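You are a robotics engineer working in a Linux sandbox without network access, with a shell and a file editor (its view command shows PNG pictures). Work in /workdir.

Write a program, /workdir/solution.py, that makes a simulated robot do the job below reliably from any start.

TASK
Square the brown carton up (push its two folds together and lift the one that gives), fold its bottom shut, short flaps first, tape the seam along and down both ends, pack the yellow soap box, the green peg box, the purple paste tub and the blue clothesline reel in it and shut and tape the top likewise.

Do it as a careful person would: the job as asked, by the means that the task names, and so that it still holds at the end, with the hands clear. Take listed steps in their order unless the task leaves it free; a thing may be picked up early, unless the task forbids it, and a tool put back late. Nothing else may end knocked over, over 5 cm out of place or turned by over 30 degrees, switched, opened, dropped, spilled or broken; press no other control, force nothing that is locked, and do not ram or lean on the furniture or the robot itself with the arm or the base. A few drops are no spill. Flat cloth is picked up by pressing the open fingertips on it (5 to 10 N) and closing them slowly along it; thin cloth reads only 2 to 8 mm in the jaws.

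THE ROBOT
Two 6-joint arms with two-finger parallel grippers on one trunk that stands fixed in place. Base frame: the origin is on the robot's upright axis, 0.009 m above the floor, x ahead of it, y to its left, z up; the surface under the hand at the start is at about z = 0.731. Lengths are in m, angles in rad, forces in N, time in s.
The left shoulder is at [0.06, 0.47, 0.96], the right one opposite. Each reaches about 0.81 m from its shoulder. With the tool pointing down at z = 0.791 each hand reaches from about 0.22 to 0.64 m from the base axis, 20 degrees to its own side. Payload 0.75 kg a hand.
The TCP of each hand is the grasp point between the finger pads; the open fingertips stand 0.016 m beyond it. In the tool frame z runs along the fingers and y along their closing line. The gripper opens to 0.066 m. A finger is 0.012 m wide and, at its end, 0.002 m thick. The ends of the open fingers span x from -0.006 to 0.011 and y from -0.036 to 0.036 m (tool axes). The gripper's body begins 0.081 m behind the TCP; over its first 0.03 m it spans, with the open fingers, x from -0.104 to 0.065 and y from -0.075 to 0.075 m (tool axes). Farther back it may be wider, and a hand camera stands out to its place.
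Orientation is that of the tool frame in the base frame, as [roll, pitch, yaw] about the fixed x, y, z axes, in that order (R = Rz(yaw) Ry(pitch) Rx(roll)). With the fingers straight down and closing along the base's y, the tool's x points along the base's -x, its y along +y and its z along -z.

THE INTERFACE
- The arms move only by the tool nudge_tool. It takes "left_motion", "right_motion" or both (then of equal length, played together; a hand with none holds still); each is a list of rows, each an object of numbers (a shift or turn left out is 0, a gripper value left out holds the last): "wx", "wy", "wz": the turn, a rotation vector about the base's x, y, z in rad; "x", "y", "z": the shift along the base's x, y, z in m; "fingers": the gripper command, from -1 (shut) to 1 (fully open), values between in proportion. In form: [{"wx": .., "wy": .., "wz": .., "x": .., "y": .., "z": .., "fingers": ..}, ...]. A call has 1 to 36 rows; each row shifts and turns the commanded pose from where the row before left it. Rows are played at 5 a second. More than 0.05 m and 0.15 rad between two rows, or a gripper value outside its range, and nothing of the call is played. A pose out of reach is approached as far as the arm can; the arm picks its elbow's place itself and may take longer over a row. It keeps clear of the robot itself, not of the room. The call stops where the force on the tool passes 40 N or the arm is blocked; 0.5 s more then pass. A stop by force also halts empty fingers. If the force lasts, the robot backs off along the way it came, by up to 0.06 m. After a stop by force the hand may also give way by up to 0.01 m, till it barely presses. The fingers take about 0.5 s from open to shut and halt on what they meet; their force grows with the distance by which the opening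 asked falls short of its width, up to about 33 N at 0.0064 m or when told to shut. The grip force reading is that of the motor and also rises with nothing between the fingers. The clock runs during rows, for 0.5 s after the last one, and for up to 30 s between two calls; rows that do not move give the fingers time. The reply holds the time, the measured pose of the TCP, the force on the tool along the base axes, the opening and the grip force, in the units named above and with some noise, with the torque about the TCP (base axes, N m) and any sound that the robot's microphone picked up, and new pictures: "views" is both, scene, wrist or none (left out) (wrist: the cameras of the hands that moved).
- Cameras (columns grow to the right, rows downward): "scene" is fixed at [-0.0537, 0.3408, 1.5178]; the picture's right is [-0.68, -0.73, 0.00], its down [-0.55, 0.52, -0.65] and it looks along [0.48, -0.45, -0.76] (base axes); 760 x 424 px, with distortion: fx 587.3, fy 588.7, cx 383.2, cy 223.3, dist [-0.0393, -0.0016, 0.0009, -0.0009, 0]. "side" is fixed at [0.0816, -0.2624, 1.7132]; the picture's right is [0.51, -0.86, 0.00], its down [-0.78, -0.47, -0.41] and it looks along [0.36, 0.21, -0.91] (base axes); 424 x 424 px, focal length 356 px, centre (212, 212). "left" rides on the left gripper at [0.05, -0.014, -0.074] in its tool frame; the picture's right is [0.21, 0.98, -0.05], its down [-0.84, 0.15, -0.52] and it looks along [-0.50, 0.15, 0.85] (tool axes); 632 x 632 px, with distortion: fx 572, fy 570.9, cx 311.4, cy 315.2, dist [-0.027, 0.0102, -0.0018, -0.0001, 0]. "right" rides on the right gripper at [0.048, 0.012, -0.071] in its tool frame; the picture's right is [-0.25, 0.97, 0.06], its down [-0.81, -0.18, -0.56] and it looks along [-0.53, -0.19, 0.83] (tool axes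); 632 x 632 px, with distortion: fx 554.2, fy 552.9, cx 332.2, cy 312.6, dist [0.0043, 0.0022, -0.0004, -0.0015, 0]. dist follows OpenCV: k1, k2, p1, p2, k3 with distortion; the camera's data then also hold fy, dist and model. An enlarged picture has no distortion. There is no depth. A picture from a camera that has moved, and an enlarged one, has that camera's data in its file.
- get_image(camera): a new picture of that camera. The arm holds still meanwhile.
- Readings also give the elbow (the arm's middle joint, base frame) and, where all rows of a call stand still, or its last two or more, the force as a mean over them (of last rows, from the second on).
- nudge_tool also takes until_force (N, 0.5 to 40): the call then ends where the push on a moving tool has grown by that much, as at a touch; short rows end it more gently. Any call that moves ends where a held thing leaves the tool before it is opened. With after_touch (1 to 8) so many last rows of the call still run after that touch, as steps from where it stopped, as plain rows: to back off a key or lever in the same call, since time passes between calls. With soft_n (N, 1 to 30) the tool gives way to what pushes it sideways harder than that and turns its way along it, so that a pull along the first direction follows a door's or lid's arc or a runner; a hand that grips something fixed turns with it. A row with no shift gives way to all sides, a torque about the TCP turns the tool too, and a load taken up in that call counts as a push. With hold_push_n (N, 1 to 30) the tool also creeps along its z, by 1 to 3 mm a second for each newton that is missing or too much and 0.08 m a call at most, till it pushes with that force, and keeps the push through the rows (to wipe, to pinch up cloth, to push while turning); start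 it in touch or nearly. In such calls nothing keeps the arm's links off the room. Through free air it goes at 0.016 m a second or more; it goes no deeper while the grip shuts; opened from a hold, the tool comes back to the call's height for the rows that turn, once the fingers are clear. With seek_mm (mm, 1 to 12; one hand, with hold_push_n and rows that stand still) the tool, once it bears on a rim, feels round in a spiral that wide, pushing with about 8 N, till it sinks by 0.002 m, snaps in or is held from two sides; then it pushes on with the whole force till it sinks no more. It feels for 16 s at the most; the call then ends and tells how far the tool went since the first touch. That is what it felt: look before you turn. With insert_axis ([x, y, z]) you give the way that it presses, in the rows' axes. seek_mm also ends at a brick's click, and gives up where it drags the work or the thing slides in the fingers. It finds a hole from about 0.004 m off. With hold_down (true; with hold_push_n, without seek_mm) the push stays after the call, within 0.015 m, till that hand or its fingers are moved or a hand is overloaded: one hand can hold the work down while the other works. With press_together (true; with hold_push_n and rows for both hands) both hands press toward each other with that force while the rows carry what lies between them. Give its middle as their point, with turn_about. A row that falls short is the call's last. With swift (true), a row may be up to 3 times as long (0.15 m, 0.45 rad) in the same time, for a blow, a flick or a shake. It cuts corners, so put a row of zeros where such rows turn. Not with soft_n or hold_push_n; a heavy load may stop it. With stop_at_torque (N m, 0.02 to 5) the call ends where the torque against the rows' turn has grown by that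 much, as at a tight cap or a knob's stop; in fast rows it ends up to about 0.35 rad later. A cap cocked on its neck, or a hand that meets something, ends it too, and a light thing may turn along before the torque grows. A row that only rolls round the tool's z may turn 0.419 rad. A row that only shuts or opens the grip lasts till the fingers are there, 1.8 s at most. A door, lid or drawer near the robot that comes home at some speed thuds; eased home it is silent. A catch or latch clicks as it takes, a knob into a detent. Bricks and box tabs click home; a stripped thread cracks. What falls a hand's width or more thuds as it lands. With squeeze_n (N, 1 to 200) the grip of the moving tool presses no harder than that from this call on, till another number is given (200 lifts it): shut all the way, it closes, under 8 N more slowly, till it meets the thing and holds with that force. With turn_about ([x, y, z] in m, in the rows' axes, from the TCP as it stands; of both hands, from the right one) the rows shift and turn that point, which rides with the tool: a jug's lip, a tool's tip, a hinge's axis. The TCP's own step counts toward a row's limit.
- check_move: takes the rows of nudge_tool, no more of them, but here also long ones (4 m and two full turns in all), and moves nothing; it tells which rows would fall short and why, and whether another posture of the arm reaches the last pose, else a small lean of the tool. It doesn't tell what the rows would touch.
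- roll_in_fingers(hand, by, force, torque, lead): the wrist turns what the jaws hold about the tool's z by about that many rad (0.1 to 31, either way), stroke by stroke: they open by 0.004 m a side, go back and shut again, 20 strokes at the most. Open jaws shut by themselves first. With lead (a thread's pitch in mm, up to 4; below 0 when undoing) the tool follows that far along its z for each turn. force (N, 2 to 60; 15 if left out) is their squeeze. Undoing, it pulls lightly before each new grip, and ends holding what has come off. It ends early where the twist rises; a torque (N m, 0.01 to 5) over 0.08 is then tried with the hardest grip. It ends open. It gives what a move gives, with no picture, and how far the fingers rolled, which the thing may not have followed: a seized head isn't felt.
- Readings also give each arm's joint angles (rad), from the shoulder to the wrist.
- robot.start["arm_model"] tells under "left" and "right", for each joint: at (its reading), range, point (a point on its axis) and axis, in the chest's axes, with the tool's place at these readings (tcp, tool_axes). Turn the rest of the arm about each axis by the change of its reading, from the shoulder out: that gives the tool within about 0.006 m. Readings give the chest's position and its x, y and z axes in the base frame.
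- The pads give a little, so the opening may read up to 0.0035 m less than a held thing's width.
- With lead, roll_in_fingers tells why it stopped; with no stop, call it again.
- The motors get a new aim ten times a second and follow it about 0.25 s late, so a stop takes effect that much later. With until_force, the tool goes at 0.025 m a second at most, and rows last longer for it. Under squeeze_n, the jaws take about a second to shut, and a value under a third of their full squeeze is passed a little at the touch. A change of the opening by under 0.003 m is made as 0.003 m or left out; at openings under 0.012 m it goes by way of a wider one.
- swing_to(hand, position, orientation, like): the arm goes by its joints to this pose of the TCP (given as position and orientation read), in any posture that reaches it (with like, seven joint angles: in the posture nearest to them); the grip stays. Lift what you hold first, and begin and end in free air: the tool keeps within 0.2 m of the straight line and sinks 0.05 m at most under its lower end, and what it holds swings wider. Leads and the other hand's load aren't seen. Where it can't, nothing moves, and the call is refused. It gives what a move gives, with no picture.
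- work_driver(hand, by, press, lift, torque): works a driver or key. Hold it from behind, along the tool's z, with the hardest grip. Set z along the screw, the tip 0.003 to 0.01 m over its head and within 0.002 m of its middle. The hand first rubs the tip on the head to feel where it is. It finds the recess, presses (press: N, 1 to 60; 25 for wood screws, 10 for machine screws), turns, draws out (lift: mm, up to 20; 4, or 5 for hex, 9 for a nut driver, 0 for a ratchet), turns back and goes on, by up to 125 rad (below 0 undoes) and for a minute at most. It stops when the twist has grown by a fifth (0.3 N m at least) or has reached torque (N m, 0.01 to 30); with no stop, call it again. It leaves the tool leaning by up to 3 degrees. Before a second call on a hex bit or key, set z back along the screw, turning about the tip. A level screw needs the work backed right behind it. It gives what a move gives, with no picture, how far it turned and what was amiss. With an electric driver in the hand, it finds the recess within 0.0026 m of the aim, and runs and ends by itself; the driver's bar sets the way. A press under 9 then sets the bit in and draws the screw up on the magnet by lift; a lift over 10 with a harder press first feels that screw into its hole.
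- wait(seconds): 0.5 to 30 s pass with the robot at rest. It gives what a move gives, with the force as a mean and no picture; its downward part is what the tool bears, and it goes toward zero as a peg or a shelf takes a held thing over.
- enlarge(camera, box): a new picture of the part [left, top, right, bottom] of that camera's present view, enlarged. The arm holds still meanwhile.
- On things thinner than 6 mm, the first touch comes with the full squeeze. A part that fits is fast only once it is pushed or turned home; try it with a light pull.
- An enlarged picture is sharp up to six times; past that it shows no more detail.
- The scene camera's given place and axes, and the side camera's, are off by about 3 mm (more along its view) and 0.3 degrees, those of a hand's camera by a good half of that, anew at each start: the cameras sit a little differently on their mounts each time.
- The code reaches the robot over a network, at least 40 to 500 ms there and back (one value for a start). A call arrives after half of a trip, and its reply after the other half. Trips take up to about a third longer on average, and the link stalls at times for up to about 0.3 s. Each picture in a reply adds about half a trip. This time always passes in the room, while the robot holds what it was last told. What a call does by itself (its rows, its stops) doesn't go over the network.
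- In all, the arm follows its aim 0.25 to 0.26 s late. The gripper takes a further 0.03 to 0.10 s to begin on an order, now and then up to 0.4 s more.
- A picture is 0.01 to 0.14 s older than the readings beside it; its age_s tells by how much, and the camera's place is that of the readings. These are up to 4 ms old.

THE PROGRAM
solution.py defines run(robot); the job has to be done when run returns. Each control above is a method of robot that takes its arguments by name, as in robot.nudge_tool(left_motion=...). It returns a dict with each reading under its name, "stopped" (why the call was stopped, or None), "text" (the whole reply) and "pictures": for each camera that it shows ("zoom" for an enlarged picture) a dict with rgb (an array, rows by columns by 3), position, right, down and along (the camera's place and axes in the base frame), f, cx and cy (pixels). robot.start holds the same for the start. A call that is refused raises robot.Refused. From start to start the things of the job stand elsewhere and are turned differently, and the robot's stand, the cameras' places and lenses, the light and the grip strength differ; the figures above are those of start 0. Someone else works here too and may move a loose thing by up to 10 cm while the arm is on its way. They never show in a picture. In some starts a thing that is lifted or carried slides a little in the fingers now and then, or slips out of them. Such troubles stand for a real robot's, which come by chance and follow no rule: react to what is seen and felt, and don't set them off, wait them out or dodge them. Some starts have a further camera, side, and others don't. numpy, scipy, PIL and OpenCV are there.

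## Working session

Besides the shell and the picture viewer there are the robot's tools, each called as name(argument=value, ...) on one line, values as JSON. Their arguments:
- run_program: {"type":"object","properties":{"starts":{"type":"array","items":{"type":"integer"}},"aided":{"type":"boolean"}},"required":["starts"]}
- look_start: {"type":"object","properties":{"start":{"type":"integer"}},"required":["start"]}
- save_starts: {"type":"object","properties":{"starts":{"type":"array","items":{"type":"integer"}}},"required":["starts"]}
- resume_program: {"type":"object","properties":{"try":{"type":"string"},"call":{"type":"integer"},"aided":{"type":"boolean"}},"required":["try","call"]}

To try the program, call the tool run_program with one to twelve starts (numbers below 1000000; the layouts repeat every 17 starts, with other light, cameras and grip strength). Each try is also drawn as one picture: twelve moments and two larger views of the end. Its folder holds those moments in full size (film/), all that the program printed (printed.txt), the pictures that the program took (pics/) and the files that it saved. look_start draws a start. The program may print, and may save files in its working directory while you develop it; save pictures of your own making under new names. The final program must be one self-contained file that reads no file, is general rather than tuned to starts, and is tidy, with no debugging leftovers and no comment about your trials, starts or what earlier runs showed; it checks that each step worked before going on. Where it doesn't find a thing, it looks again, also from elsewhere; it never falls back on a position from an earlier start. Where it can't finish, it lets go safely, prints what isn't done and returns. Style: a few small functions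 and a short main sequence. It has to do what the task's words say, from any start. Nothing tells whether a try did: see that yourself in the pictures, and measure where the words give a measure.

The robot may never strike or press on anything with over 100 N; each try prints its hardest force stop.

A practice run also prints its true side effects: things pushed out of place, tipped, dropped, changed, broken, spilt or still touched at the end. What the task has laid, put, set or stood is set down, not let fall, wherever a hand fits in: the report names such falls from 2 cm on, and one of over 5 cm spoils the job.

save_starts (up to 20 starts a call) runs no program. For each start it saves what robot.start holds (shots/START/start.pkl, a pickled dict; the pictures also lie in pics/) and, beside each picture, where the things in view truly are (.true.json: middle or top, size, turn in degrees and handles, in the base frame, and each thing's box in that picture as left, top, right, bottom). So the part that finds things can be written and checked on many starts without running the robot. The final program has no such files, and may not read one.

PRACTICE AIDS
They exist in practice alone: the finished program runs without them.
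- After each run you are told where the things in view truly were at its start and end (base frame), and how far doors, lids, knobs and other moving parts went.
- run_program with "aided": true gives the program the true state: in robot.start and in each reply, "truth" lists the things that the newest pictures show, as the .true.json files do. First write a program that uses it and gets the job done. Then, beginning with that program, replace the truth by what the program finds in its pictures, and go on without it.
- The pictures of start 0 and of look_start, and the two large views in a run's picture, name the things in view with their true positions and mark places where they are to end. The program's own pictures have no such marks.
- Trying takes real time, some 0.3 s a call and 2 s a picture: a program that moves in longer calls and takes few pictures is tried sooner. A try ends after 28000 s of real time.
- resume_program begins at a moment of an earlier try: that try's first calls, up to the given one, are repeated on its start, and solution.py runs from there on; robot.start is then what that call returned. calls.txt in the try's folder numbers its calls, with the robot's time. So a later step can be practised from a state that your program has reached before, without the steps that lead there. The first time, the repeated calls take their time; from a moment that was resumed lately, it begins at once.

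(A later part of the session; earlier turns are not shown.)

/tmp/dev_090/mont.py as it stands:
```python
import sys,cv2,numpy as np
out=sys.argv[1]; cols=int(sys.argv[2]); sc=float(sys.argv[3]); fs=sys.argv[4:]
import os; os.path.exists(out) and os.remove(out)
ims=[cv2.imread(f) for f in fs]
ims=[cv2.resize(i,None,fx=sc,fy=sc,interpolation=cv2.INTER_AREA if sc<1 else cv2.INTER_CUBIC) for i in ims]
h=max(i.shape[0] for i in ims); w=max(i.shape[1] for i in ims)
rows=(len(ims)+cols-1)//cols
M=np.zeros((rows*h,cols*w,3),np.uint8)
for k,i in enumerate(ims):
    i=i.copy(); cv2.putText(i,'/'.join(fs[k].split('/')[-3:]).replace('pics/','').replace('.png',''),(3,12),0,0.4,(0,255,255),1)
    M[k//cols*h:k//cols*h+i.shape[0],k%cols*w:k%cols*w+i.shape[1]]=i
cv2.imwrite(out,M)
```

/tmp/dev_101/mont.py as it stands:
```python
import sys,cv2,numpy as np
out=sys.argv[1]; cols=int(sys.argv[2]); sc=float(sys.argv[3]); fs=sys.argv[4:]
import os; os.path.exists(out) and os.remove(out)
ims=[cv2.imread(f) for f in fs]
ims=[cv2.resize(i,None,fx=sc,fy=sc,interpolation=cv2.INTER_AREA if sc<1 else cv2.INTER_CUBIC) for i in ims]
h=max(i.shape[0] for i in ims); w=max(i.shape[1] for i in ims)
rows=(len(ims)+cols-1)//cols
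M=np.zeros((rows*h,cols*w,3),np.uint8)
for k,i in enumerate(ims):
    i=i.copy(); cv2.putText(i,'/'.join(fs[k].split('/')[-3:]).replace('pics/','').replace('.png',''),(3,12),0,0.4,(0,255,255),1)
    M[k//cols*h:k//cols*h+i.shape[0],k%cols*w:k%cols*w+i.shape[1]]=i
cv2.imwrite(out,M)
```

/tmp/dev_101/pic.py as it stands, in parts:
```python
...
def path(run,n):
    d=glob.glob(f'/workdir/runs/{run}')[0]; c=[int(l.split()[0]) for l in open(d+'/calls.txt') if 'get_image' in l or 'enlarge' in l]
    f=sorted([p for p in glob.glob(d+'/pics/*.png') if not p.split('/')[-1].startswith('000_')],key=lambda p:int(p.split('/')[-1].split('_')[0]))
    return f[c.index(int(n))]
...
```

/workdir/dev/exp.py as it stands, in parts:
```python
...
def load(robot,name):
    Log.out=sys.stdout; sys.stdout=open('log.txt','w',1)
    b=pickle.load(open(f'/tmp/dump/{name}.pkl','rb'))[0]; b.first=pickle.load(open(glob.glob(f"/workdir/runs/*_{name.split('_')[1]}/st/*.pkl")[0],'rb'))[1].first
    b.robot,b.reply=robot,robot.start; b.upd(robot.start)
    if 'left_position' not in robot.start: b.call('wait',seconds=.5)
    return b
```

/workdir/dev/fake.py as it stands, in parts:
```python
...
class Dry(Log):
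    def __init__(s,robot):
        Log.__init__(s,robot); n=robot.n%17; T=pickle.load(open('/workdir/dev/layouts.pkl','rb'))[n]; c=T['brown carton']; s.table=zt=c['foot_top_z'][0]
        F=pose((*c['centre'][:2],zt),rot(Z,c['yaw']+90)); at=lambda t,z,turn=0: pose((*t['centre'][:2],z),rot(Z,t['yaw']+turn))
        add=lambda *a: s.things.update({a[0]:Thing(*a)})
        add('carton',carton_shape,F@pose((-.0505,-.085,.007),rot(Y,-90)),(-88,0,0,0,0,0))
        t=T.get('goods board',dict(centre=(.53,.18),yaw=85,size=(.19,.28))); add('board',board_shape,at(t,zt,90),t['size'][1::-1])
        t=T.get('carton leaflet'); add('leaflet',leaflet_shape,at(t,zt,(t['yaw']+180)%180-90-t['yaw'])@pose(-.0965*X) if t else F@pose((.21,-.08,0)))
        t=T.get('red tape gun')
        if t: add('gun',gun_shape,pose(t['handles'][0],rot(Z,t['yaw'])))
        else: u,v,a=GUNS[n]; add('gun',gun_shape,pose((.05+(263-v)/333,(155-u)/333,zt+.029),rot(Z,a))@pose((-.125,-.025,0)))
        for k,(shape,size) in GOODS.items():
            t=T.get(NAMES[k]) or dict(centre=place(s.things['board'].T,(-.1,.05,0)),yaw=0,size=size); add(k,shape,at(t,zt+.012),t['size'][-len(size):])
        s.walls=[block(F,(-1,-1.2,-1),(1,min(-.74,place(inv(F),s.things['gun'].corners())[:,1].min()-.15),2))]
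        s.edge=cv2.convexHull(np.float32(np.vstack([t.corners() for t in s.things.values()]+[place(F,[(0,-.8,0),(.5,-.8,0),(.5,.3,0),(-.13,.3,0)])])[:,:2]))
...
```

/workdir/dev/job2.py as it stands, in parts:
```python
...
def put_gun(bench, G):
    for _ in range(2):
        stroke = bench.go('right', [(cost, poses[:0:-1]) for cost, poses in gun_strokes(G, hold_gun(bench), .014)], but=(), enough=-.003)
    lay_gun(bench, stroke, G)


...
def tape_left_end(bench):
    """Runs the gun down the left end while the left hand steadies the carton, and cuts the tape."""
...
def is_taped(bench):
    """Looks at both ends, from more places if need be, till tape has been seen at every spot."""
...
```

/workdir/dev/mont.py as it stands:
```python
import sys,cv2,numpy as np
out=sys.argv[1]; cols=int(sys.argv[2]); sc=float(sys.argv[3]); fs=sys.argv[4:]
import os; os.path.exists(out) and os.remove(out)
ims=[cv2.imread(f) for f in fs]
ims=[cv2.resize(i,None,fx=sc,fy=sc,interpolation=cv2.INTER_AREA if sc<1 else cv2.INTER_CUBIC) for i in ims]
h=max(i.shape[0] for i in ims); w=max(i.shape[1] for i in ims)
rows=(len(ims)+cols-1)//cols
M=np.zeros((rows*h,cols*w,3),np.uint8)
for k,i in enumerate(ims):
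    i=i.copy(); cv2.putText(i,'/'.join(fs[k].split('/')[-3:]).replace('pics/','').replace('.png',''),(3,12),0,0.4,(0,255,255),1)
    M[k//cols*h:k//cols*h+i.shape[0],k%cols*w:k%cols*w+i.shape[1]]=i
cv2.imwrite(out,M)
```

```bash
cd /workdir && cat dev/exp.py && ls /tmp/dump | grep -E "117_start(49|50|1004|1005)_" | tr '\n' ' '; cat > solution.py <<'F'
import sys; sys.path.insert(0,'/workdir/dev')
from exp import *
def run(robot):
    b=load(robot,'117_start49_402'); log.VERB=0
    tape_left_end(b)
    put_gun(b, b.things['gun'].home)
    print(is_taped(b))
F
```

```text
"""experiment from a dump"""
from log import *
import log,job3
from job3 import *
def load(robot,name):
    Log.out=sys.stdout; sys.stdout=open('log.txt','w',1)
    b=pickle.load(open(f'/tmp/dump/{name}.pkl','rb'))[0]; b.first=pickle.load(open(glob.glob(f"/workdir/runs/*_{name.split('_')[1]}/st/*.pkl")[0],'rb'))[1].first
    b.robot,b.reply=robot,robot.start; b.upd(robot.start)
    if 'left_position' not in robot.start: b.call('wait',seconds=.5)
    return b
117_start1004_1016.pkl 117_start1004_1019.pkl 117_start1004_1024.pkl 117_start1004_1034.pkl 117_start1004_1038.pkl 117_start1004_1040.pkl 117_start1004_1053.pkl 117_start1004_1056.pkl 117_start1004_1069.pkl 117_start1004_107.pkl 117_start1004_1072.pkl 117_start1004_1084.pkl 117_start1004_1086.pkl 117_start1004_110.pkl 117_start1004_1106.pkl 117_start1004_1110.pkl 117_start1004_1118.pkl 117_start1004_1124.pkl 117_start1004_120.pkl 117_start1004_124.pkl 117_start1004_133.pkl 117_start1004_136.pkl 117_start1004_146.pkl 117_start1004_151.pkl 117_start1004_194.pkl 117_start1004_200.pkl 117_start1004_207.pkl 117_start1004_211.pkl 117_start1004_215.pkl 117_start1004_221.pkl 117_start1004_224.pkl 117_start1004_249.pkl 117_start1004_276.pkl 117_start1004_297.pkl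 117_start1004_321.pkl 117_start1004_338.pkl 117_start1004_341.pkl 117_start1004_346.pkl 117_start1004_356.pkl 117_start1004_361.pkl 117_start1004_363.pkl 117_start1004_375.pkl 117_start1004_378.pkl 117_start1004_391.pkl 117_start1004_394.pkl 117_start1004_406.pkl 117_start1004_408.pkl 117_start1004_430.pkl 117_start1004_435.pkl 117_start1004_443.pkl 117_start1004_449.pkl 117_start1004_457.pkl 117_start1004_467.pkl 117_start1004_479.pkl 117_start1004_487.pkl 117_start1004_497.pkl 117_start1004_503.pkl 117_start1004_506.pkl 117_start1004_519.pkl 117_start1004_525.pkl 117_start1004_535.pkl 117_start1004_539.pkl 117_start1004_541.pkl 117_start1004_559.pkl 117_start1004_562.pkl 117_start1004_575.pkl 117_start1004_578.pkl 117_start1004_590.pkl 117_start1004_592.pkl 117_start1004_611.pkl 117_start1004_615.pkl 117_start1004_623.pkl 117_start1004_629.pkl 117_start1004_635.pkl 117_start1004_655.pkl 117_start1004_662.pkl 117_start1004_670.pkl 117_start1004_674.pkl 117_start1004_689.pkl 117_start1004_697.pkl 117_start1004_699.pkl 117_start1004_704.pkl 117_start1004_719.pkl 117_start1004_722.pkl 117_start1004_729.pkl 117_start1004_733.pkl 117_start1004_746.pkl 117_start1004_754.pkl 117_start1004_756.pkl 117_start1004_762.pkl 117_start1004_785.pkl 117_start1004_789.pkl 117_start1004_796.pkl 117_start1004_800.pkl 117_start1004_813.pkl 117_start1004_821.pkl 117_start1004_823.pkl 117_start1004_827.pkl 117_start1004_842.pkl 117_start1004_845.pkl 117_start1004_852.pkl 117_start1004_855.pkl 117_start1004_868.pkl 117_start1004_876.pkl 117_start1004_878.pkl 117_start1004_882.pkl 117_start1004_897.pkl 117_start1004_900.pkl 117_start1004_928.pkl 117_start1004_955.pkl 117_start1004_976.pkl 117_start1004_98.pkl 117_start1004_999.pkl 117_start1005_101.pkl 117_start1005_104.pkl 117_start1005_129.pkl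 117_start1005_156.pkl 117_start1005_177.pkl 117_start1005_201.pkl 117_start1005_218.pkl 117_start1005_221.pkl 117_start1005_227.pkl 117_start1005_237.pkl 117_start1005_242.pkl 117_start1005_249.pkl 117_start1005_251.pkl 117_start1005_263.pkl 117_start1005_266.pkl 117_start1005_278.pkl 117_start1005_281.pkl 117_start1005_293.pkl 117_start1005_295.pkl 117_start1005_312.pkl 117_start1005_318.pkl 117_start1005_327.pkl 117_start1005_333.pkl 117_start1005_339.pkl 117_start1005_359.pkl 117_start1005_366.pkl 117_start1005_374.pkl 117_start1005_378.pkl 117_start1005_392.pkl 117_start1005_396.pkl 117_start1005_404.pkl 117_start1005_406.pkl 117_start1005_411.pkl 117_start1005_426.pkl 117_start1005_429.pkl 117_start1005_436.pkl 117_start1005_440.pkl 117_start1005_453.pkl 117_start1005_461.pkl 117_start1005_463.pkl 117_start1005_467.pkl 117_start1005_482.pkl 117_start1005_486.pkl 117_start1005_493.pkl 117_start1005_497.pkl 117_start1005_50.pkl 117_start1005_509.pkl 117_start1005_516.pkl 117_start1005_518.pkl 117_start1005_524.pkl 117_start1005_541.pkl 117_start1005_544.pkl 117_start1005_551.pkl 117_start1005_554.pkl 117_start1005_565.pkl 117_start1005_572.pkl 117_start1005_574.pkl 117_start1005_578.pkl 117_start1005_592.pkl 117_start1005_595.pkl 117_start1005_620.pkl 117_start1005_647.pkl 117_start1005_668.pkl 117_start1005_694.pkl 117_start1005_713.pkl 117_start1005_716.pkl 117_start1005_722.pkl 117_start1005_732.pkl 117_start1005_737.pkl 117_start1005_739.pkl 117_start1005_751.pkl 117_start1005_754.pkl 117_start1005_766.pkl 117_start1005_769.pkl 117_start1005_781.pkl 117_start1005_783.pkl 117_start1005_79.pkl 117_start1005_805.pkl 117_start1005_810.pkl 117_start1005_818.pkl 117_start1005_824.pkl 117_start1005_832.pkl 117_start1005_84.pkl 117_start1005_840.pkl 117_start1005_850.pkl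 117_start1005_858.pkl 117_start1005_866.pkl 117_start1005_872.pkl 117_start1005_875.pkl 117_start1005_886.pkl 117_start1005_891.pkl 117_start1005_901.pkl 117_start1005_905.pkl 117_start1005_907.pkl 117_start1005_91.pkl 117_start1005_919.pkl 117_start1005_922.pkl 117_start1005_934.pkl 117_start1005_937.pkl 117_start1005_949.pkl 117_start1005_95.pkl 117_start1005_951.pkl 117_start1005_971.pkl 117_start1005_975.pkl 117_start1005_983.pkl 117_start1005_989.pkl 117_start49_104.pkl 117_start49_108.pkl 117_start49_121.pkl 117_start49_128.pkl 117_start49_157.pkl 117_start49_163.pkl 117_start49_171.pkl 117_start49_176.pkl 117_start49_181.pkl 117_start49_186.pkl 117_start49_193.pkl 117_start49_197.pkl 117_start49_223.pkl 117_start49_249.pkl 117_start49_270.pkl 117_start49_296.pkl 117_start49_314.pkl 117_start49_318.pkl 117_start49_324.pkl 117_start49_335.pkl 117_start49_341.pkl 117_start49_344.pkl 117_start49_357.pkl 117_start49_361.pkl 117_start49_374.pkl 117_start49_378.pkl 117_start49_391.pkl 117_start49_399.pkl 117_start49_402.pkl 117_start49_426.pkl 117_start49_430.pkl 117_start49_439.pkl 117_start49_446.pkl 117_start49_456.pkl 117_start49_466.pkl 117_start49_478.pkl 117_start49_488.pkl 117_start49_498.pkl 117_start49_506.pkl 117_start49_510.pkl 117_start49_518.pkl 117_start49_528.pkl 117_start49_538.pkl 117_start49_546.pkl 117_start49_550.pkl 117_start49_558.pkl 117_start49_56.pkl 117_start49_568.pkl 117_start49_578.pkl 117_start49_586.pkl 117_start49_590.pkl 117_start49_598.pkl 117_start49_608.pkl 117_start49_618.pkl 117_start49_626.pkl 117_start49_630.pkl 117_start49_69.pkl 117_start49_74.pkl 117_start49_86.pkl 117_start49_91.pkl 117_start50_122.pkl 117_start50_128.pkl 117_start50_136.pkl 117_start50_141.pkl 117_start50_146.pkl 117_start50_151.pkl 117_start50_156.pkl 117_start50_163.pkl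 117_start50_167.pkl 117_start50_194.pkl 117_start50_219.pkl 117_start50_240.pkl 117_start50_265.pkl 117_start50_283.pkl 117_start50_287.pkl 117_start50_293.pkl 117_start50_304.pkl 117_start50_312.pkl 117_start50_315.pkl 117_start50_334.pkl 117_start50_338.pkl 117_start50_351.pkl 117_start50_355.pkl 117_start50_370.pkl 117_start50_378.pkl 117_start50_381.pkl 117_start50_402.pkl 117_start50_408.pkl 117_start50_417.pkl 117_start50_425.pkl 117_start50_435.pkl 117_start50_445.pkl 117_start50_457.pkl 117_start50_467.pkl 117_start50_477.pkl 117_start50_485.pkl 117_start50_489.pkl 117_start50_501.pkl 117_start50_508.pkl 117_start50_519.pkl 117_start50_525.pkl 117_start50_528.pkl 117_start50_543.pkl 117_start50_547.pkl 117_start50_56.pkl 117_start50_561.pkl 117_start50_565.pkl 117_start50_578.pkl 117_start50_581.pkl 117_start50_605.pkl 117_start50_611.pkl 117_start50_619.pkl 117_start50_627.pkl 117_start50_637.pkl 117_start50_647.pkl 117_start50_659.pkl 117_start50_669.pkl 117_start50_67.pkl 117_start50_679.pkl 117_start50_687.pkl 117_start50_691.pkl 117_start50_699.pkl 117_start50_709.pkl 117_start50_71.pkl 117_start50_719.pkl 117_start50_727.pkl 117_start50_731.pkl 117_start50_739.pkl 117_start50_749.pkl 117_start50_759.pkl 117_start50_767.pkl 117_start50_771.pkl 117_start50_84.pkl 117_start50_91.pkl 
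```

resume_program(try="117_start49", call=402, aided=true)

```text
start 49: the program ran to its end; ended at 808 s after 59 calls; force stops 0; side effects: none; picture: runs/121_start49/film.png
truly, at the start (base frame, m): brown carton middle [0.375, -0.163, 0.741], turned -93.0 degrees; yellow soap box middle [0.276, 0.077, 0.768], turned 104.0 degrees; brown carton inside top [0.33, -0.161, 0.828], turned -93.0 degrees; green peg box middle [0.362, 0.127, 0.77], turned -40.0 degrees; purple paste tub middle [0.457, 0.09, 0.77], turned 47.0 degrees; blue clothesline reel middle [0.4, 0.178, 0.771], turned -71.0 degrees; brown carton left bottom flap middle [0.287, -0.124, 0.748], turned to 0.0 degrees (shut 90.0, open 0.0); brown carton front bottom flap middle [0.281, -0.159, 0.741], turned to 0.0 degrees (shut 90.0, open 0.0); brown carton left wall middle [0.377, -0.128, 0.748], turned to 2.0 degrees (shut 90.0, open 0.0); goods board middle [0.36, 0.12, 0.746], turned -68.0 degrees; brown carton back bottom flap middle [0.273, -0.328, 0.751], turned to 0.0 degrees (shut 90.0, open 0.0); brown carton back wall middle [0.366, -0.333, 0.751], turned to 178.0 degrees (shut 90.0, open 0.0); brown carton left top flap middle [0.467, -0.133, 0.748], turned to 0.0 degrees (shut 90.0, open 0.0); brown carton front top flap middle [0.469, -0.168, 0.741], turned to 0.0 degrees (shut 90.0, open 0.0); brown carton back top flap middle [0.46, -0.338, 0.751], turned to 0.0 degrees (shut 90.0, open 0.0)
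truly, at the end (base frame, m): brown carton middle [0.269, -0.26, 0.876], turned -70.0 degrees; yellow soap box middle [0.276, 0.077, 0.768], turned 104.0 degrees; brown carton inside top [0.351, -0.23, 0.921], turned -70.0 degrees; green peg box middle [0.362, 0.127, 0.77], turned -40.0 degrees; purple paste tub middle [0.457, 0.09, 0.77], turned 47.0 degrees; blue clothesline reel middle [0.4, 0.178, 0.771], turned -71.0 degrees; brown carton right bottom flap middle [0.38, -0.307, 0.921], turned to 92.9 degrees (shut 90.0, open 0.0); brown carton left wall middle [0.311, -0.119, 0.876], turned to 87.7 degrees (shut 90.0, open 0.0); brown carton right wall middle [0.394, -0.348, 0.876], turned to 87.7 degrees (shut 90.0, open 0.0); brown carton left bottom flap middle [0.324, -0.16, 0.923], turned to 89.9 degrees (shut 90.0, open 0.0); brown carton front bottom flap middle [0.31, -0.245, 0.926], turned to 90.2 degrees (shut 90.0, open 0.0); red tape gun middle [0.429, -0.555, 0.768], turned 48.0 degrees; brown carton right top flap middle [0.394, -0.348, 0.786], turned to 0.0 degrees (shut 90.0, open 0.0); goods board middle [0.36, 0.12, 0.746], turned -68.0 degrees; brown carton left top flap middle [0.311, -0.119, 0.786], turned to 0.0 degrees (shut 90.0, open 0.0); brown carton back bottom flap middle [0.394, -0.221, 0.926], turned to 90.2 degrees (shut 90.0, open 0.0)
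truly, parts that move: brown carton left bottom flap turns from 90 (shut) to 0 (open) degrees: 0 at the start, 0 to 90 on the way, 89.9 at the end; brown carton front bottom flap turns from 90 (shut) to 0 (open) degrees: 0 at the start, 0 to 90.2 on the way, 90.2 at the end; brown carton left wall turns from 90 (shut) to 0 (open) degrees: 2 at the start, 2 to 87.8 on the way, 87.7 at the end; brown carton back bottom flap turns from 90 (shut) to 0 (open) degrees: 0 at the start, 0 to 90.3 on the way, 90.2 at the end; brown carton back wall turns from 90 (shut) to 0 (open) degrees: 178 at the start, 92.3 to 178 on the way, 92.3 at the end; brown carton left top flap turns from 90 (shut) to 0 (open) degrees: 0 at the start, 0 to 0 on the way, 0 at the end; brown carton front top flap turns from 90 (shut) to 0 (open) degrees: 0 at the start, 0 to 1.6 on the way, 1.6 at the end; brown carton back top flap turns from 90 (shut) to 0 (open) degrees: 0 at the start, -1.3 to 0.1 on the way, -1.2 at the end
```

```bash
cd /workdir && cut -c1-420 runs/121_start49/log.txt; echo ----; grep -n -A14 "^ *40[0-9] " runs/117_start49/log.txt | cut -c1-300 | head -30
```

```text
   406 held(47 -1 -9)a36 w22 gun q0.73 (315 -173)-164 err (-5 -2 -3)(-7 -1 -4)
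   409 look carton q0.95 (340 -233)15 err (-6 -4 -2) r(-0 0 -1) -2/-2 89/90 90/90 86/90 93/93
3N-7t4 2N-8t6 2N-5t6 2N-7t9 2N-8t12 [421] rip 2N-9t14    423 roller (4 117 11) true (-3 135 -18) e29 sw-2 ln1 a32 tw-12 rl-6 w25.4 F[ 0.6 -2.9  2.4]
5N-4t16 5N-1t16 4N-0t16 [427] rip 4N-1t16    429 roller (7 108 -15) true (-2 135 -54) e34 sw-6 ln-1 a31 tw-15 rl-10 w27.4 F[ 1.3 -5.1 -0.6]
[433] snap    436 held(45 -2 -11)a43 w23 gun q0.73 (288 -67)-165 err (-5 -1 1)(-5 0 0)
   441 held(39 -0 -14)a50 w22 gun q0.84 (467 -542)49 err (-6 3 1)(-11 -3 0)
   450 look gun q0.83 (369 -635)48 err (-11 1 4)(-6 -0 4)
   457 look carton q0.93 (345 -236)20 err (-7 -2 -0) r(0 -0 -0) -2/-2 91/90 90/90 88/90 93/93
   tint 76 77 76 79 79 81 81 79 77 74 73 72 72 72 70 72 71 72 70 41 41 41 95 97 94
True
----
56:   402 look carton q0.95 (340 -233)15 err (-6 -4 -2) r(-0 0 -1) -2/-2 89/90 90/90 87/90 93/93
57-3N-7t6 3N-8t10 3N-2t10 3N3t10 3N8t10 3N14t10 3N15t13 3N17t14 2N22t14    419 roller (-9 117 -18) true (-14 141 -45) e33 sw-26 ln4 a30 tw-12 rl-6 w25.4 F[ 1.1 -2.6 -0.4]
58-[420] snap    426 held(45 -3 -10)a40 w22 gun q0.78 (290 -68)-165 err (-5 -1 -1)(-6 -0 -1)
59-   430 held(41 2 -15)a49 w22 gun q0.82 (470 -642)50 err (-3 7 2)(-9 -16 -4)
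60-   439 look gun q0.84 (372 -741)48 err (-11 1 2)(-7 -2 2)
61-   446 look carton q0.93 (388 -243)37 err (-6 -4 -1) r(0 -0 -0) -2/-2 87/90 90/90 86/90 93/93
62-   tint 71 75 73 73 70 73 74 76 76 78 78 77 74 75 74 75 72 73 73 0 0 0 9 0 0
63-   456 look carton q0.93 (388 -243)37 err (-5 -3 -0) r(0 -0 -0) -2/-2 89/nan 90/90 90/90 93/93
64-   tint 71 75 73 73 72 73 74 76 76 78 78 77 74 75 74 75 72 73 73 0 0 0 9 0 1
65-   466 look carton q0.92 (388 -243)37 err (-6 -3 -0) r(-0 0 -0) -3/-2 89/90 90/90 89/90 93/93
66-   tint 74 75 73 73 72 73 74 76 76 78 78 77 76 76 74 76 74 75 74 48 46 45 9 0 1
67-!! 470 the tape has a gap ['tape_bottom:551', 'tape:454']
68-   place gun [ 366. -646.] 48 30.3 [ 0.  30.   0.3]
69-   478 look carton q0.92 (388 -243)37 err (-5 -3 -1) r(-0 0 -0) -2/-2 89/90 90/90 89/90 93/93
70-   tint 79 78 79 81 83 84 85 83 82 78 76 75 74 74 72 71 69 70 71 11 2 0 7 0 0
```

```bash
cd /workdir && sed -n '/^class Thing/,/^def box_shape/p' dev/vision.py | head -150; sed -n '/^class Bench/,$p' dev/vision.py
```

```text
class Thing:
    """A thing's pose, the numbers of its form, and its shape: for each set of colours, convex solids."""

    def __init__(self, name, shape, T, form=(), rivals=()):
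        self.name, self.shape, self.T, self.form, self.rivals = name, shape, T, vec(*form), rivals
        self.hand = self.grip = self.home = self.backdrop = None
        self.astray = False

    def layers(self, change=None):
        T, form = (self.T, self.form) if change is None else self.changed(change)
        return {colours: [place(T, solid) for solid in solids] for colours, solids in self.shape(*form).items()}

    def changed(self, change):
        """The pose and form after a change, whose axes are those of the hand that holds the thing, else the base's."""
        frame = self.T @ self.grip if self.hand else pose(self.T[:3, 3])
        return frame @ twist(change) @ inv(frame) @ self.T, self.form + change[6:6 + len(self.form)]

    def solids(self):
        return sum(self.layers().values(), [])

    def corners(self):
        return np.concatenate(self.solids())

    def blocks(self, whole=True):
        """One block round the whole thing, or one round each of its solids."""
        solids = list(self.shape(*self.form).values())[-1]
        for solid in [np.vstack(solids)] if whole else solids:
            T, half = block(self.T, solid.min(0), solid.max(0))
            yield T, half[1:] if len(solid) == 2 * FACETS else half

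    def outline(self, view, solids, others=True):
        """The outline of solids of this thing, as far as neither its own parts nor other things hide it."""
        screens = [screen for name, blocks in view.blocks.items() if others and name != self.name for screen in blocks]
        return Outline(view, solids, screens + [(self.T @ T, half) for T, half in SCREENS.get(self.name, ())])

    def clues(self, views):
        rivals = [solid for rival in self.rivals for solid in rival.solids()]
        clues = [(view, colours, view.evidence(colours, rivals)) for view in views for colours in self.layers()]
        for view, colours, evidence in clues[1::2] if self.backdrop else ():  # in a glare the tape looks brown
            glare = view.evidence(colours + ' brown', [solid for thing in self.backdrop for solid in thing.solids()])
            evidence[(glare > 0) & (view.rgb[..., 0] > BRIGHT)] = 1
        for view, _, evidence in clues if self.name in GOODS else ():
            lettering = int(.005 * view.focal[0] / norm(self.T[:3, 3] - view.T[:3, 3])) * 2 + 1
            evidence[:] = cv2.morphologyEx(evidence, cv2.MORPH_CLOSE, np.ones((lettering, lettering)))
        return clues

    def search(self, views, radius, turns, margin):
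        """Shifts and turns the thing on the table to where its outline best parts its colours from the others."""
        steps = np.arange(-radius, radius + 1e-6, margin)
        shifts = np.array([(x, y, 0) for x in steps for y in steps])
        clues, options = self.clues(views), []
        for turn in np.radians(turns):
            layers, score = self.layers(np.r_[0, 0, 0, 0, 0, turn, 0 * self.form]), -.1 * norm(shifts, axis=1)
            for view, colours, evidence in clues:
                line = self.outline(view, layers[colours], False)
                few = slice(None, None, len(line.uv) // 50 + 1)
                points = shifts[:, None] + line.points(layers[colours])[few]
                out = margin * line.normals[few] @ view.T[:3, :2].T
                inner, outer = (sample(evidence, view.project(points + s * out)) for s in (-1, 1))
                score = score + (2 * inner - outer).sum(1) / max(len(out), 25)
            options.append((score.max(), *shifts[score.argmax()], 0, 0, turn))
        self.T = self.changed(np.r_[max(options)[1:], 0 * self.form])[0]

    def fit(self, views, spread, reach=.02, cameras=None):
        """Fits the outline to the views; gives the share of it that is confirmed.

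        `spread` tells how uncertain the shift, the turn and each number of the form are. Any further entries belong to
        the function `cameras`, which puts the views where such numbers say.
        """
        own = 6 + len(self.form)
        spread = np.r_[spread, np.full(max(0, own - len(spread)), .004 * (self.name in GOODS))]
        scales, clues = np.diag(spread)[spread > 0], self.clues(views)
        x = np.zeros(len(scales))

        def arrange(x):
            if cameras:
                cameras((x @ scales)[own:])
            return self.layers(x @ scales)

        def residuals(x):
            layers = arrange(x)
            return np.concatenate([line.misses(view.project(line.points(layers[colours])))
                                   for line, (view, colours, _) in zip(lines, clues)])

        for span in np.r_[np.geomspace(reach, .004, 6), .003, .003]:
            layers = arrange(x)
            lines = [self.outline(view, layers[colours]) for view, colours, _ in clues]
            for line, clue in zip(lines, clues):
                line.slack[:] = 1 if cameras and not self.hand else line.slack
                line.match(clue[2], span)
            misses, step = residuals(x), 0 * x
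            slopes = np.transpose([(residuals(x + d) - misses) / 1e-4 for d in 1e-4 * np.eye(len(x))])
            slack, scale = np.hstack([(line.slack[line.found], line.scale[line.found]) for line in lines])
            for tolerance in np.outer((3, 2, 1, 1, 1), np.maximum(span * scale / 4, slack)):
                weighted = slopes.T / (4 * slack * (1 + ((misses + slopes @ step) / tolerance) ** 2)) ** 2
                step = -np.linalg.solve(weighted @ slopes + np.eye(len(x)), weighted @ misses + x)
            x = x + step
        arrange(x)
        self.T, self.form = self.changed(x @ scales)
        for line, clue in zip(lines, clues):
            line.match(clue[2], .003 if cameras else .006)
        found, wrong = (sum(getattr(line, kind).sum() for line in lines) for kind in ('found', 'wrong'))
        return found / (found + wrong + 5)


# ---------------------------------------------------------------- the things' shapes

def cuboid(low, high):
    return np.array(list(product(*zip(low, high))), float)


def cylinder(x, y, radius, low, high):
    angles = np.arange(FACETS) * 2 * np.pi / FACETS
    return np.array([(x + radius * np.cos(a), y + radius * np.sin(a), z) for a in angles for z in (low, high)])


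def carton_shape(shear, *flaps):
    """The origin is amid the upper opening, y runs along the seam. The flaps' angles go far, left, near, right."""
    solids = []
    for i, angle in enumerate(flaps[:4]):
        short = i % 2
        middle = rot(Z, 90 * i + shear * (1 - short)) @ vec((.085, .12)[short], 0, -.0505)
        wall = pose(middle, rot(Z, 90 * i + shear * short)) @ pose(.002 * X)
        half, high = ((.12, .0505), (.085, .0465))[short]
        solids.append(place(wall, cuboid((-.002, -half - .001, -high), (.002, half + .001, high))))
        flap = cuboid((-.002, .003 - half, 0), (.002, half - .003, .086))
        solids.append(place(wall @ pose(high * Z, rot(Y, -angle)), flap))
        solids.append(place(wall @ pose(-high * Z, rot(Y, 180 + flaps[4])), flap))
    return {'brown orange': solids}


def gun_shape():
    """The origin is amid the handle, x runs toward the roller, and z is up as the gun lies."""
    handle = np.vstack([cuboid((-x, -y, -z), (x + .009, y, z)) for x, y, z in (.0575, .0075, .0135) + .003 * np.eye(3)])
    strip = np.array([(x, y, z) for x, y in ((.173, .052), (.224, -.04)) for z in (-.0245, .0245)])
    tape = [cylinder(*ROLL[:2], .0547, -.0245, .0245), strip, cylinder(*ROLLER[:2], .0125, -.0245, .0245)]
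    return {'red': [handle, *(cylinder(*ROLL[:2], .0365, z, z + .001) for z in (-.0255, .0245))], 'red orange yellow': [handle] + tape}


def board_shape(length, width):
    return {'brown orange yellow green blue purple': [cuboid((-length / 2, -width / 2, 0), (length / 2, width / 2, .012))]}


def leaflet_shape():
    return {'grey brown orange': [np.array([(x, y, z) for x, z in ((0, 0), (.145, .265), (.193, 0)) for y in (-.21, .21)])]}


def box_shape(colour, length, width, height):
class Bench(Motion):
    """The robot with its cameras and with what it knows of the things on the table."""

    def __init__(self, robot):
        super().__init__(robot)
        self.first = {camera: View(camera, picture) for camera, picture in robot.start['pictures'].items()}
        self.fixed = [camera for camera in self.first if camera not in HANDS]
        self.mounts = {hand: inv(self.reading(hand)) @ self.first[hand].T for hand in HANDS}
        self.errors = {camera: np.zeros(6) for camera in self.first}
        self.things, self.walls, self.table, self.edge = {}, [], None, None
        for view in self.first.values():
            self.register(view)

    def register(self, view):
        view.given = self.joints(view.camera) - self.arms[view.camera].offset if view.camera in HANDS else view.T
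        self.locate(view)
        view.hide([arm.balls(self.joints(hand), self.width(hand)) for hand, arm in self.arms.items()])
        view.blocks = self.screens()
        return view

    def screens(self):
        """The blocks of each thing that may hide another."""
        return {name: list(thing.blocks(False)) for name, thing in self.things.items() if name not in ('board', 'leaflet')}

    def locate(self, view):
        """Puts a view's camera where it truly was, as far as the robot's errors are known."""
        error = twist(self.errors[view.camera])
        if view.camera in HANDS:
            arm = self.arms[view.camera]
            view.T = arm.tool(view.given + arm.offset) @ self.mounts[view.camera] @ error
        else:
            view.T = pose(view.given[:3, 3]) @ error @ pose(R=view.given[:3, :3])

    def view(self, camera, thing=None):
        """A new picture; that of a fixed camera is enlarged round the thing."""
        if thing and camera in self.fixed:
            uv = self.first[camera].project(thing.corners())
            margin = 50 if thing.hand else 20
            box = np.clip([uv.min(0) - margin, uv.max(0) + margin], 0, self.first[camera].hidden.shape[::-1]).astype(int)
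            if np.ptp(box, axis=0).min() > 30:
                picture = self.call('enlarge', camera=camera, box=box.ravel().tolist())['pictures']['zoom']
                return self.register(View(camera, picture))
        return self.register(View(camera, self.call('get_image', camera=camera)['pictures'][camera]))

    def views(self, thing, enlarged=True):
        """New pictures from the fixed cameras and from the hands' cameras that face the thing."""
        for held in filter(lambda t: t.hand, self.things.values()):
            held.T = self.measured(held.hand) @ inv(held.grip)
        hands = [hand for hand in HANDS if hand == thing.hand
                 or np.mean(unit(place(inv(self.measured(hand) @ self.mounts[hand]), thing.corners()))[:, 2] > .85) > .2]
        return [self.view(camera, enlarged and thing) for camera in self.fixed + hands]

    def room(self, *but):
        """The obstacles: the table, the wall, the robot's shelf and the things not held; what is named may be touched."""
        blocks = [block(np.eye(4), (0, -1.2, .5), (1.5, 1.2, self.table - .01 * ('table' in but))),
                  block(pose(SHELF_EDGE), (-.5, -.6, -.06), (0, .6, 0))]
        for name, thing in self.things.items():
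            if name == 'leaflet':
                blocks.append(block(thing.T @ pose(R=rot(Y, 28.7)), (0, -.21, 0), (.03, .21, .3)))
            elif name not in but and not thing.hand:
                blocks += thing.blocks(name != 'gun')
        return blocks + self.walls

    def map_table(self, views):
        """Finds the table's edge from its colour and from the things on it; its right end touches a wall."""
        grid = np.insert(np.dstack(np.mgrid[.1:1.1:.01, -1.2:.6:.01]), 2, self.table, 2)
        bare = sum(sample(view.evidence('table'), view.project(grid)) for view in views) > 0
        points = [grid[ndimage.binary_opening(bare, iterations=3)]] + [thing.corners() for thing in self.things.values()]
        self.edge = cv2.convexHull(np.float32(np.vstack(points)[:, :2]))
        corners, ahead = cv2.approxPolyDP(self.edge, .015, True)[:, 0], self.things['leaflet'].T[:2, 0]
        start, (x, y) = max(zip(corners, np.roll(corners, -1, 0) - corners), key=lambda side: side[1] @ ahead - .8 * norm(side[1]))
        self.walls = [block(pose((*start, 0), turn_about(Z, np.arctan2(y, x))), (-.6, -.3, 0), (1, 0, 2))]

    def crowding(self, thing, enough, overhang=0, but=()):
        """The cost of a thing's standing over the table's edge or near to something else."""
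        corners = thing.corners()
        points = np.vstack([corners + s / 4 * (np.roll(corners, n, 0) - corners) for s, n in product(range(4), (1, 2))])
        inside = min(cv2.pointPolygonTest(self.edge, corner[:2], True) for corner in corners)
        return 300 * (max(0, -inside - overhang) + max(0, enough - block_distance(points, self.room(thing.name, *but)[1:]).min()))

    def best_place(self, thing, places, costs):
        """Of (cost, pose) pairs, the pose of the thing at which the sum of what `costs` yields is least."""
        now, best = thing.T, (np.inf, None)
        for total, thing.T in sorted(places, key=lambda p: p[0]):
            terms = costs(thing.T)
            while total < best[0] and (term := next(terms, None)) is not None:
                total += term
            best = min(best, (total, thing.T), key=lambda b: b[0])
        if best[1] is not None: thing.T = best[1]; print('   place', thing.name[:6], (thing.T[:2, 3] * 1e3).round(), round(np.degrees(np.arctan2(thing.T[1, 0], thing.T[0, 0]))), round(best[0], 1), np.round(list(costs(thing.T)), 1))  # dev
        thing.T = now
        if best[1] is None:
            raise Failed(f'there is no place for the {thing.name}')
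        return best[1]

    def rate(self, hand, candidates, opening, but=('carton',), enough=.01):
        """The cost of the best of the strokes."""
        return self.choose(hand, candidates, self.room(*but), opening, None, enough)[0]

    def go(self, hand, candidates, opening=None, but=('carton',), enough=.01, other=None):
        """Takes a hand to the start of the best stroke, which may touch the things named in `but`; gives the stroke."""
        _, stroke, path = self.choose(hand, candidates, self.room(*but), opening, other, enough)
        if path is None:
            raise Failed(f'the {hand} hand cannot reach its work')
        idle = self.arms[HANDS[hand == 'left']]
        if not (idle.mass or idle.push.any()) and apart(self.arms[hand].balls(path), self.other(hand)).min() < .015:
            import traceback; print('   park', idle.name, round(1e3 * apart(self.arms[hand].balls(path), self.other(hand)).min()), *[f.name for f in traceback.extract_stack()[-4:-2]])  # dev
            self.park(idle.name)
        if opening not in (None, self.arms[hand].opening):
            self.grip({hand: opening})
        self.travel(hand, path[0], self.room())
        return stroke

    def park(self, hand):
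        """Takes a hand out of the way, to its own side."""
        side = self.arms[hand].side
        places = [(0, [pose((x, .42 * side, 1.05), aim(-20 * side, 70))]) for x in (.3, .36)]
        self.travel(hand, self.choose(hand, places, self.room())[2][0], self.room())

    def onward(self, hand, candidates):
        """The best of the strokes on the carton that the hand can go straight on to."""
        stroke = self.choose(hand, candidates, self.room('carton'), enough=.01, from_here=True)[1]
        if stroke is None:
            raise Failed(f'the {hand} hand cannot reach its work')
        return stroke

    def approach(self, hand, thing, strokes, opening):
        """Goes to the start of one of the strokes() on a thing, and again if the thing is then seen elsewhere."""
        for _ in range(4):
            stroke, before = self.go(hand, strokes(), opening, (thing.name,), .003), thing.T
            try:
                if self.look(thing) < .01:
                    return list(thing.T @ inv(before) @ stroke)
            except Failed:
                self.find(hand, thing, .14, range(-45, 46, 9))
        raise Failed(f'the {thing.name} does not stay in its place')

    def drag(self, hand, thing, spot, end, force):
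        """Sets the fingertips on or behind a thing, at a spot given in its frame, and draws them to the point `end`."""
        def strokes():
            start = place(thing.T, spot)
            way = (start + .05 * Z, *np.linspace(start, end, 4), end + .05 * Z)
            return [((90 - down) / 10, [tip_at(p, aim(-self.arms[hand].side * azimuth, down)) for p in way])
                    for azimuth, down in product((0, 25, 50, 90), (90, 75, 60, 45, 35))]

        stroke = self.approach(hand, thing, strokes, 0)
        self.follow({hand: stroke[1:-1]}, 8, .03, -force * Z)
        self.move({hand: stroke[-1:]}, .05, push={hand: NONE})
        thing.T = pose(end - place(thing.T, spot)) @ thing.T
        self.discover(thing, self.views(thing, False), .08, range(-30, 31, 6))
        self.look(thing)

    def watch(self, hand, thing, turn=0, roll=0, down=50, distance=.4):
        """Takes a hand to where its camera sees the thing and where it hides little of it from the fixed cameras."""
        arm, corners, candidates = self.arms[hand], thing.corners(), []
        x, y, _ = corners.mean(0) - arm.shoulder
        screens = [screen for name, blocks in self.screens().items() if name != thing.name for screen in blocks]
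        for more_turn, more_down, nearer in product((0, -20, 20, -40, 40), (0, -15, 15, -30), (0, .08, -.08)):
            R = aim(np.degrees(np.arctan2(y, x)) + turn + more_turn, down + more_down, roll + 90)
            T = pose(corners.mean(0), R) @ pose((nearer - distance) * Z, rot(X, -2)) @ inv(self.mounts[hand])
            q = arm.postures(T)[0]
            if not np.isnan(q).any():
                eyes = [self.first[camera].T[:3, 3] for camera in self.fixed]
                hidden = np.mean([covers(arm.balls(q), eye, corners - eye) for eye in eyes])
                hidden += screened(place(T, self.mounts[hand][:3, 3]), corners, screens).mean()
                candidates.append((abs(more_turn) / 40 + abs(more_down) / 40 + abs(nearer) * 5 + 4 * hidden, [T]))
        self.go(hand, candidates, .066, (), .04, self.other(hand))

    def calibrate(self, views):
        """Finds the joints' offsets and the cameras' true places from views of the flat carton."""
        def cameras(values):
            values = values.reshape(-1, 6)
            self.errors = dict(zip(self.errors, values[2:]))
            for arm, offset in zip(self.arms.values(), values):
                arm.q, arm.offset = arm.q + offset - arm.offset, offset
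            for view in [*views, *self.first.values()]:
                self.locate(view)

        spread = [(.01, .01, .006, 0, 0, .03) + (0,) * 6] + 2 * [(.01, .01, .01, .025, .025, .025)]
        spread += [np.repeat((.0017, .003) if camera in HANDS else (.004, .005), 3) for camera in self.errors]
        return self.things['carton'].fit(views, np.concatenate(spread), .06, cameras)

    def discover(self, thing, views, radius, turns, forms=()):
        """Searches the views for a thing on the table; gives the share of its outline that is confirmed."""
        thing.search(views, radius, turns, np.clip(np.ptp(thing.corners(), axis=0).max() / 25, .008, .015))
        self.things[thing.name] = thing
        return thing.fit(views, ON_TABLE + forms)

    def find(self, hand, thing, radius, turns, forms=()):
        """Looks for a thing from one place after another."""
        centre, form = thing.T, thing.form
        for turn, down in ((0, 65), (40, 50), (-40, 50)):
            self.watch(hand, thing, turn, down=down)
            if self.discover(thing, self.views(thing, False), radius, turns, forms) > SURE:
                return
            thing.T, thing.form = centre, form
        raise Failed(f'the {thing.name} is not to be seen')

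    def look(self, thing, forms=(), spread=ON_TABLE):
        """Sees anew where a thing is, also if it has been moved; gives how far it is from where it was expected."""
        def fitted():
            return thing.fit(self.views(thing), spread + forms, .03), thing.T, thing.form

        before, expected = (SURE, thing.T, thing.form), thing.corners()
        seen = [before, fitted()]
        if seen[1][0] < .7:
            _, thing.T, thing.form = before
            self.discover(thing, self.views(thing, False), .12, range(-30, 31, 10), tuple(3 * vec(*forms)))
            seen.append(fitted())
        sure, thing.T, thing.form = max(seen, key=lambda s: s[0])
        if sure == SURE:
            raise Failed(f'the {thing.name} is not as expected')
        return norm(thing.corners() - expected, axis=1).mean()

    def carry(self, hand, thing, mass, mass_at=NONE):
        """Makes the thing that a hand has shut on that hand's load."""
        thing.hand, thing.grip = hand, inv(thing.T) @ self.measured(hand)
        self.arms[hand].mass, self.arms[hand].mass_at = mass, place(inv(thing.grip), mass_at)

    def check_grip(self, thing, push_at=NONE, guesses=()):
        """Sees how a thing lies in the fingers; gives the tool's pose in its frame, less the arm's present error."""
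        def cameras(values):
            errors.append(tool @ twist(values) @ inv(tool))
            for view in filter(lambda v: v.camera != arm.name, views):
                self.locate(view)
                view.T = inv(errors[-1]) @ view.T

        def fitted(grip):
            thing.T, thing.grip = tool @ inv(grip), grip
            return thing.fit(views, np.r_[IN_HAND, 0 * thing.form, OF_HAND], .03, cameras), thing.T, errors[-1]

        arm, errors = self.arms[thing.hand], []
        if self.width(thing.hand) < .012:
            raise Failed(f'the {thing.name} is not in the hand')
        views, tool = self.views(thing), self.measured(thing.hand)
        for view in views:
            view.hidden &= view.camera != arm.name or thing.name in GOODS
        _, thing.T, error = max(map(fitted, (thing.grip, *guesses)), key=lambda seen: seen[0])
        thing.q = _  # dev
        thing.grip, corners = inv(thing.T) @ tool, thing.corners()
        plates = [place(thing.T @ T, cuboid(-half, half)) for T, half in SCREENS.get(thing.name, ())]
        arm.load = np.insert(place(inv(tool), np.vstack([corners[::len(corners) // 50 * 2 + 1], *plates])), 3, .003, 1)
        arm.push_at, thing.T = place(inv(thing.grip), push_at), error @ thing.T
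        return inv(thing.T) @ tool

    def release(self, thing, opening, height):
        """Lets go of a thing, which comes to stand at the given height."""
        arm = self.arms[thing.hand]
        thing.T, thing.hand = level(arm.tool() @ inv(thing.grip), height), None
        arm.load, arm.mass, arm.push, arm.push_at = np.zeros((0, 4)), 0., NONE, .016 * Z
        self.grip({arm.name: min(opening, .066)}, squeeze_n=200)
```

```bash
cd /workdir && grep -n -i -E "soap|!!" runs/117_start45/log.txt | cut -c1-170 | head -50; grep -n "ON_TABLE\|^SURE\|IN_HAND" dev/vision.py | head -4
```

```text
59:   hard soap 4.0
60:   hard soap 4.0
61:   place soap b [360.   0.] 60 12.3 [4.4 2.7 5.2]
62:   408 look soap b q0.81 (558 -14)113 err (-1 -4 0) -1 (-2 -2 -2)
63:   416 held(4 -1 32)a-47 w51 soap b q0.58 (555 -11)113 err (-1 -5 -0) -1 (-2 -2 -2)
64:   421 held(6 -0 30)a-45 w51 soap b q0.80 (361 -6)61 err (-1 -3 3) 1 (-2 -2 -2)
65:   445 look soap b q0.22 (360 1)60 err (-1 2 -28) 2 (-2 -2 -2)
66:!! 460 the soap box is not to be seen ['pack:165', 'put_in:148', 'pick:69', 'approach:448', 'find:510']
67:   467 found 0.63 soap b q0.60 (370 -9)-136 err (9 -8 -15) -14 (-2 -2 -2)
68:   hard soap 3.4
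69:   hard soap 3.4
70:   place soap b [360.   0.] -120 12.0 [4.4 2.5 5.1]
71:   480 look soap b q0.56 (363 -8)-132 err (2 -7 -16) -10 (-2 -2 -2)
72:!! 483 the fingers do not get round the soap box ['pack:165', 'put_in:147', 'hand_over:122', 'pick:73']
73:   492 found 0.93 soap b q0.62 (379 0)-135 err (2 -1 3) -1 (0 -2 -1)
74:   hard soap 2.0
75:   hard soap 2.0
76:   place soap b [360.   0.] -120 9.6 [4.5 2.5 2.6]
77:   497 look soap b q0.95 (377 -1)-135 err (0 -2 2) -1 (-1 -1 -1)
78:!! 500 the fingers do not get round the soap box ['pack:165', 'put_in:147', 'hand_over:122', 'pick:73']
79:   509 found 0.94 soap b q0.60 (378 0)-135 err (1 0 2) -1 (1 -1 -1)
80:   hard soap 2.2
81:   hard soap 2.2
82:   place soap b [360.   0.] -120 9.8 [4.7 2.4 2.7]
83:   514 look soap b q0.94 (378 -1)-135 err (1 -1 1) -1 (0 -1 -1)
84:   523 held(-8 -1 26)a28 w51 soap b q0.75 (373 -3)-136 err (-0 -3 -0) -1 (0 -1 -1)
85:   528 held(-8 1 27)a28 w51 soap b q0.81 (359 1)-120 err (-0 -4 2) -2 (0 -1 -1)
86:   550 look soap b q0.63 (366 0)-119 err (3 0 -8) -0 (3 2 0)
87:   559 held(-14 -2 29)a-2 w51 soap b q0.76 (364 -2)-120 err (2 -1 5) -1 (3 2 0)
89:   567 held(-16 0 33)a-2 w51 soap b q0.81 (310 -211)104 err (-3 -3 2) -2 (3 2 0)
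90:   583 look soap b q0.95 (318 -214)101 err (-1 -2 4) 0 (1 0 -0)
91:   soap(-45 66 -78)t0
92:== 583 done: packing the soap box
104:   soap(-46 67 -78)t0 peg (41 63 -76)t0
112:   soap(-46 66 -78)t0 peg (41 62 -76)t0 past(38 -14 -78)t5
120:   soap(-46 67 -78)t0 peg (41 65 -76)t0 clot(-52 -13 -80)t4 past(41 -15 -78)t5
142:!! 904 a thing has slipped out of the fingers ['tape_top:555', 'tape:446', 'go:50', 'go:424', 'travel:467', 'cover:462', 'play:54', 'play:319']
309:ON_TABLE = (.02, .02, .003, 0, 0, .1)
310:IN_HAND = (.005, .002, .005, .1, .15, .12)
312:SURE = .5
500:        return thing.fit(views, ON_TABLE + forms)
```

```bash
cd /workdir && sed -n '416,447p' runs/117_start45/calls.txt | cut -c1-130; ls runs/117_start45/pics | grep -E "^0?4[2-4]" | tr '\n' ' '; cat dev/pic.py | head -20
```

```text
416 816.4 s get_image
417 820.7 s nudge_tool
418 820.7 s enlarge
419 820.9 s enlarge
420 821.0 s get_image
421 821.2 s get_image
422 822.3 s nudge_tool
423 823.4 s nudge_tool
424 824.6 s nudge_tool
425 825.4 s nudge_tool
426 826.2 s nudge_tool
427 827.4 s nudge_tool
428 829.2 s nudge_tool
429 830.4 s nudge_tool
430 835.0 s nudge_tool
431 836.4 s nudge_tool
432 841.7 s nudge_tool
433 846.9 s nudge_tool
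434 847.0 s enlarge
435 847.1 s enlarge
436 847.2 s get_image
437 847.4 s get_image
438 847.7 s get_image
439 847.8 s get_image
440 847.9 s get_image
441 848.1 s get_image
442 848.5 s enlarge
443 848.6 s enlarge
444 848.7 s get_image
445 848.9 s get_image
446 852.0 s nudge_tool
447 852.1 s get_image
042_zoom.json 042_zoom.png 044_scene.json 044_scene.png 433_side.json 433_side.png 438_zoom.json 438_zoom.png 439_zoom.json 439_zoom.png 440_left.json 440_left.png 441_right.json 441_right.png 447_zoom.json 447_zoom.png 448_zoom.json 448_zoom.png """pic.py out cols scale RUN:call ... : montage of the pictures taken at calls"""
import sys,glob,subprocess
def path(run,n):
    d=glob.glob(f'/workdir/runs/{run}')[0]; c=[int(l.split()[0]) for l in open(d+'/calls.txt') if 'get_image' in l or 'enlarge' in l]
    f=sorted([p for p in glob.glob(d+'/pics/*.png') if not p.split('/')[-1].startswith('000_')],key=lambda p:int(p.split('/')[-1].split('_')[0]))
    return f[c.index(int(n))]
if __name__=='__main__':
    subprocess.run(['python3','/workdir/dev/mont.py',*sys.argv[1:4],*[path(a.split(':')[0],n) for a in sys.argv[4:] for n in a.split(':')[1].split(',')]])
```

```bash
cd /workdir && python3 dev/pic.py /tmp/m.png 3 0.6 117_start45:418,420,434,435,436,437
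```

```text
(no output)
```

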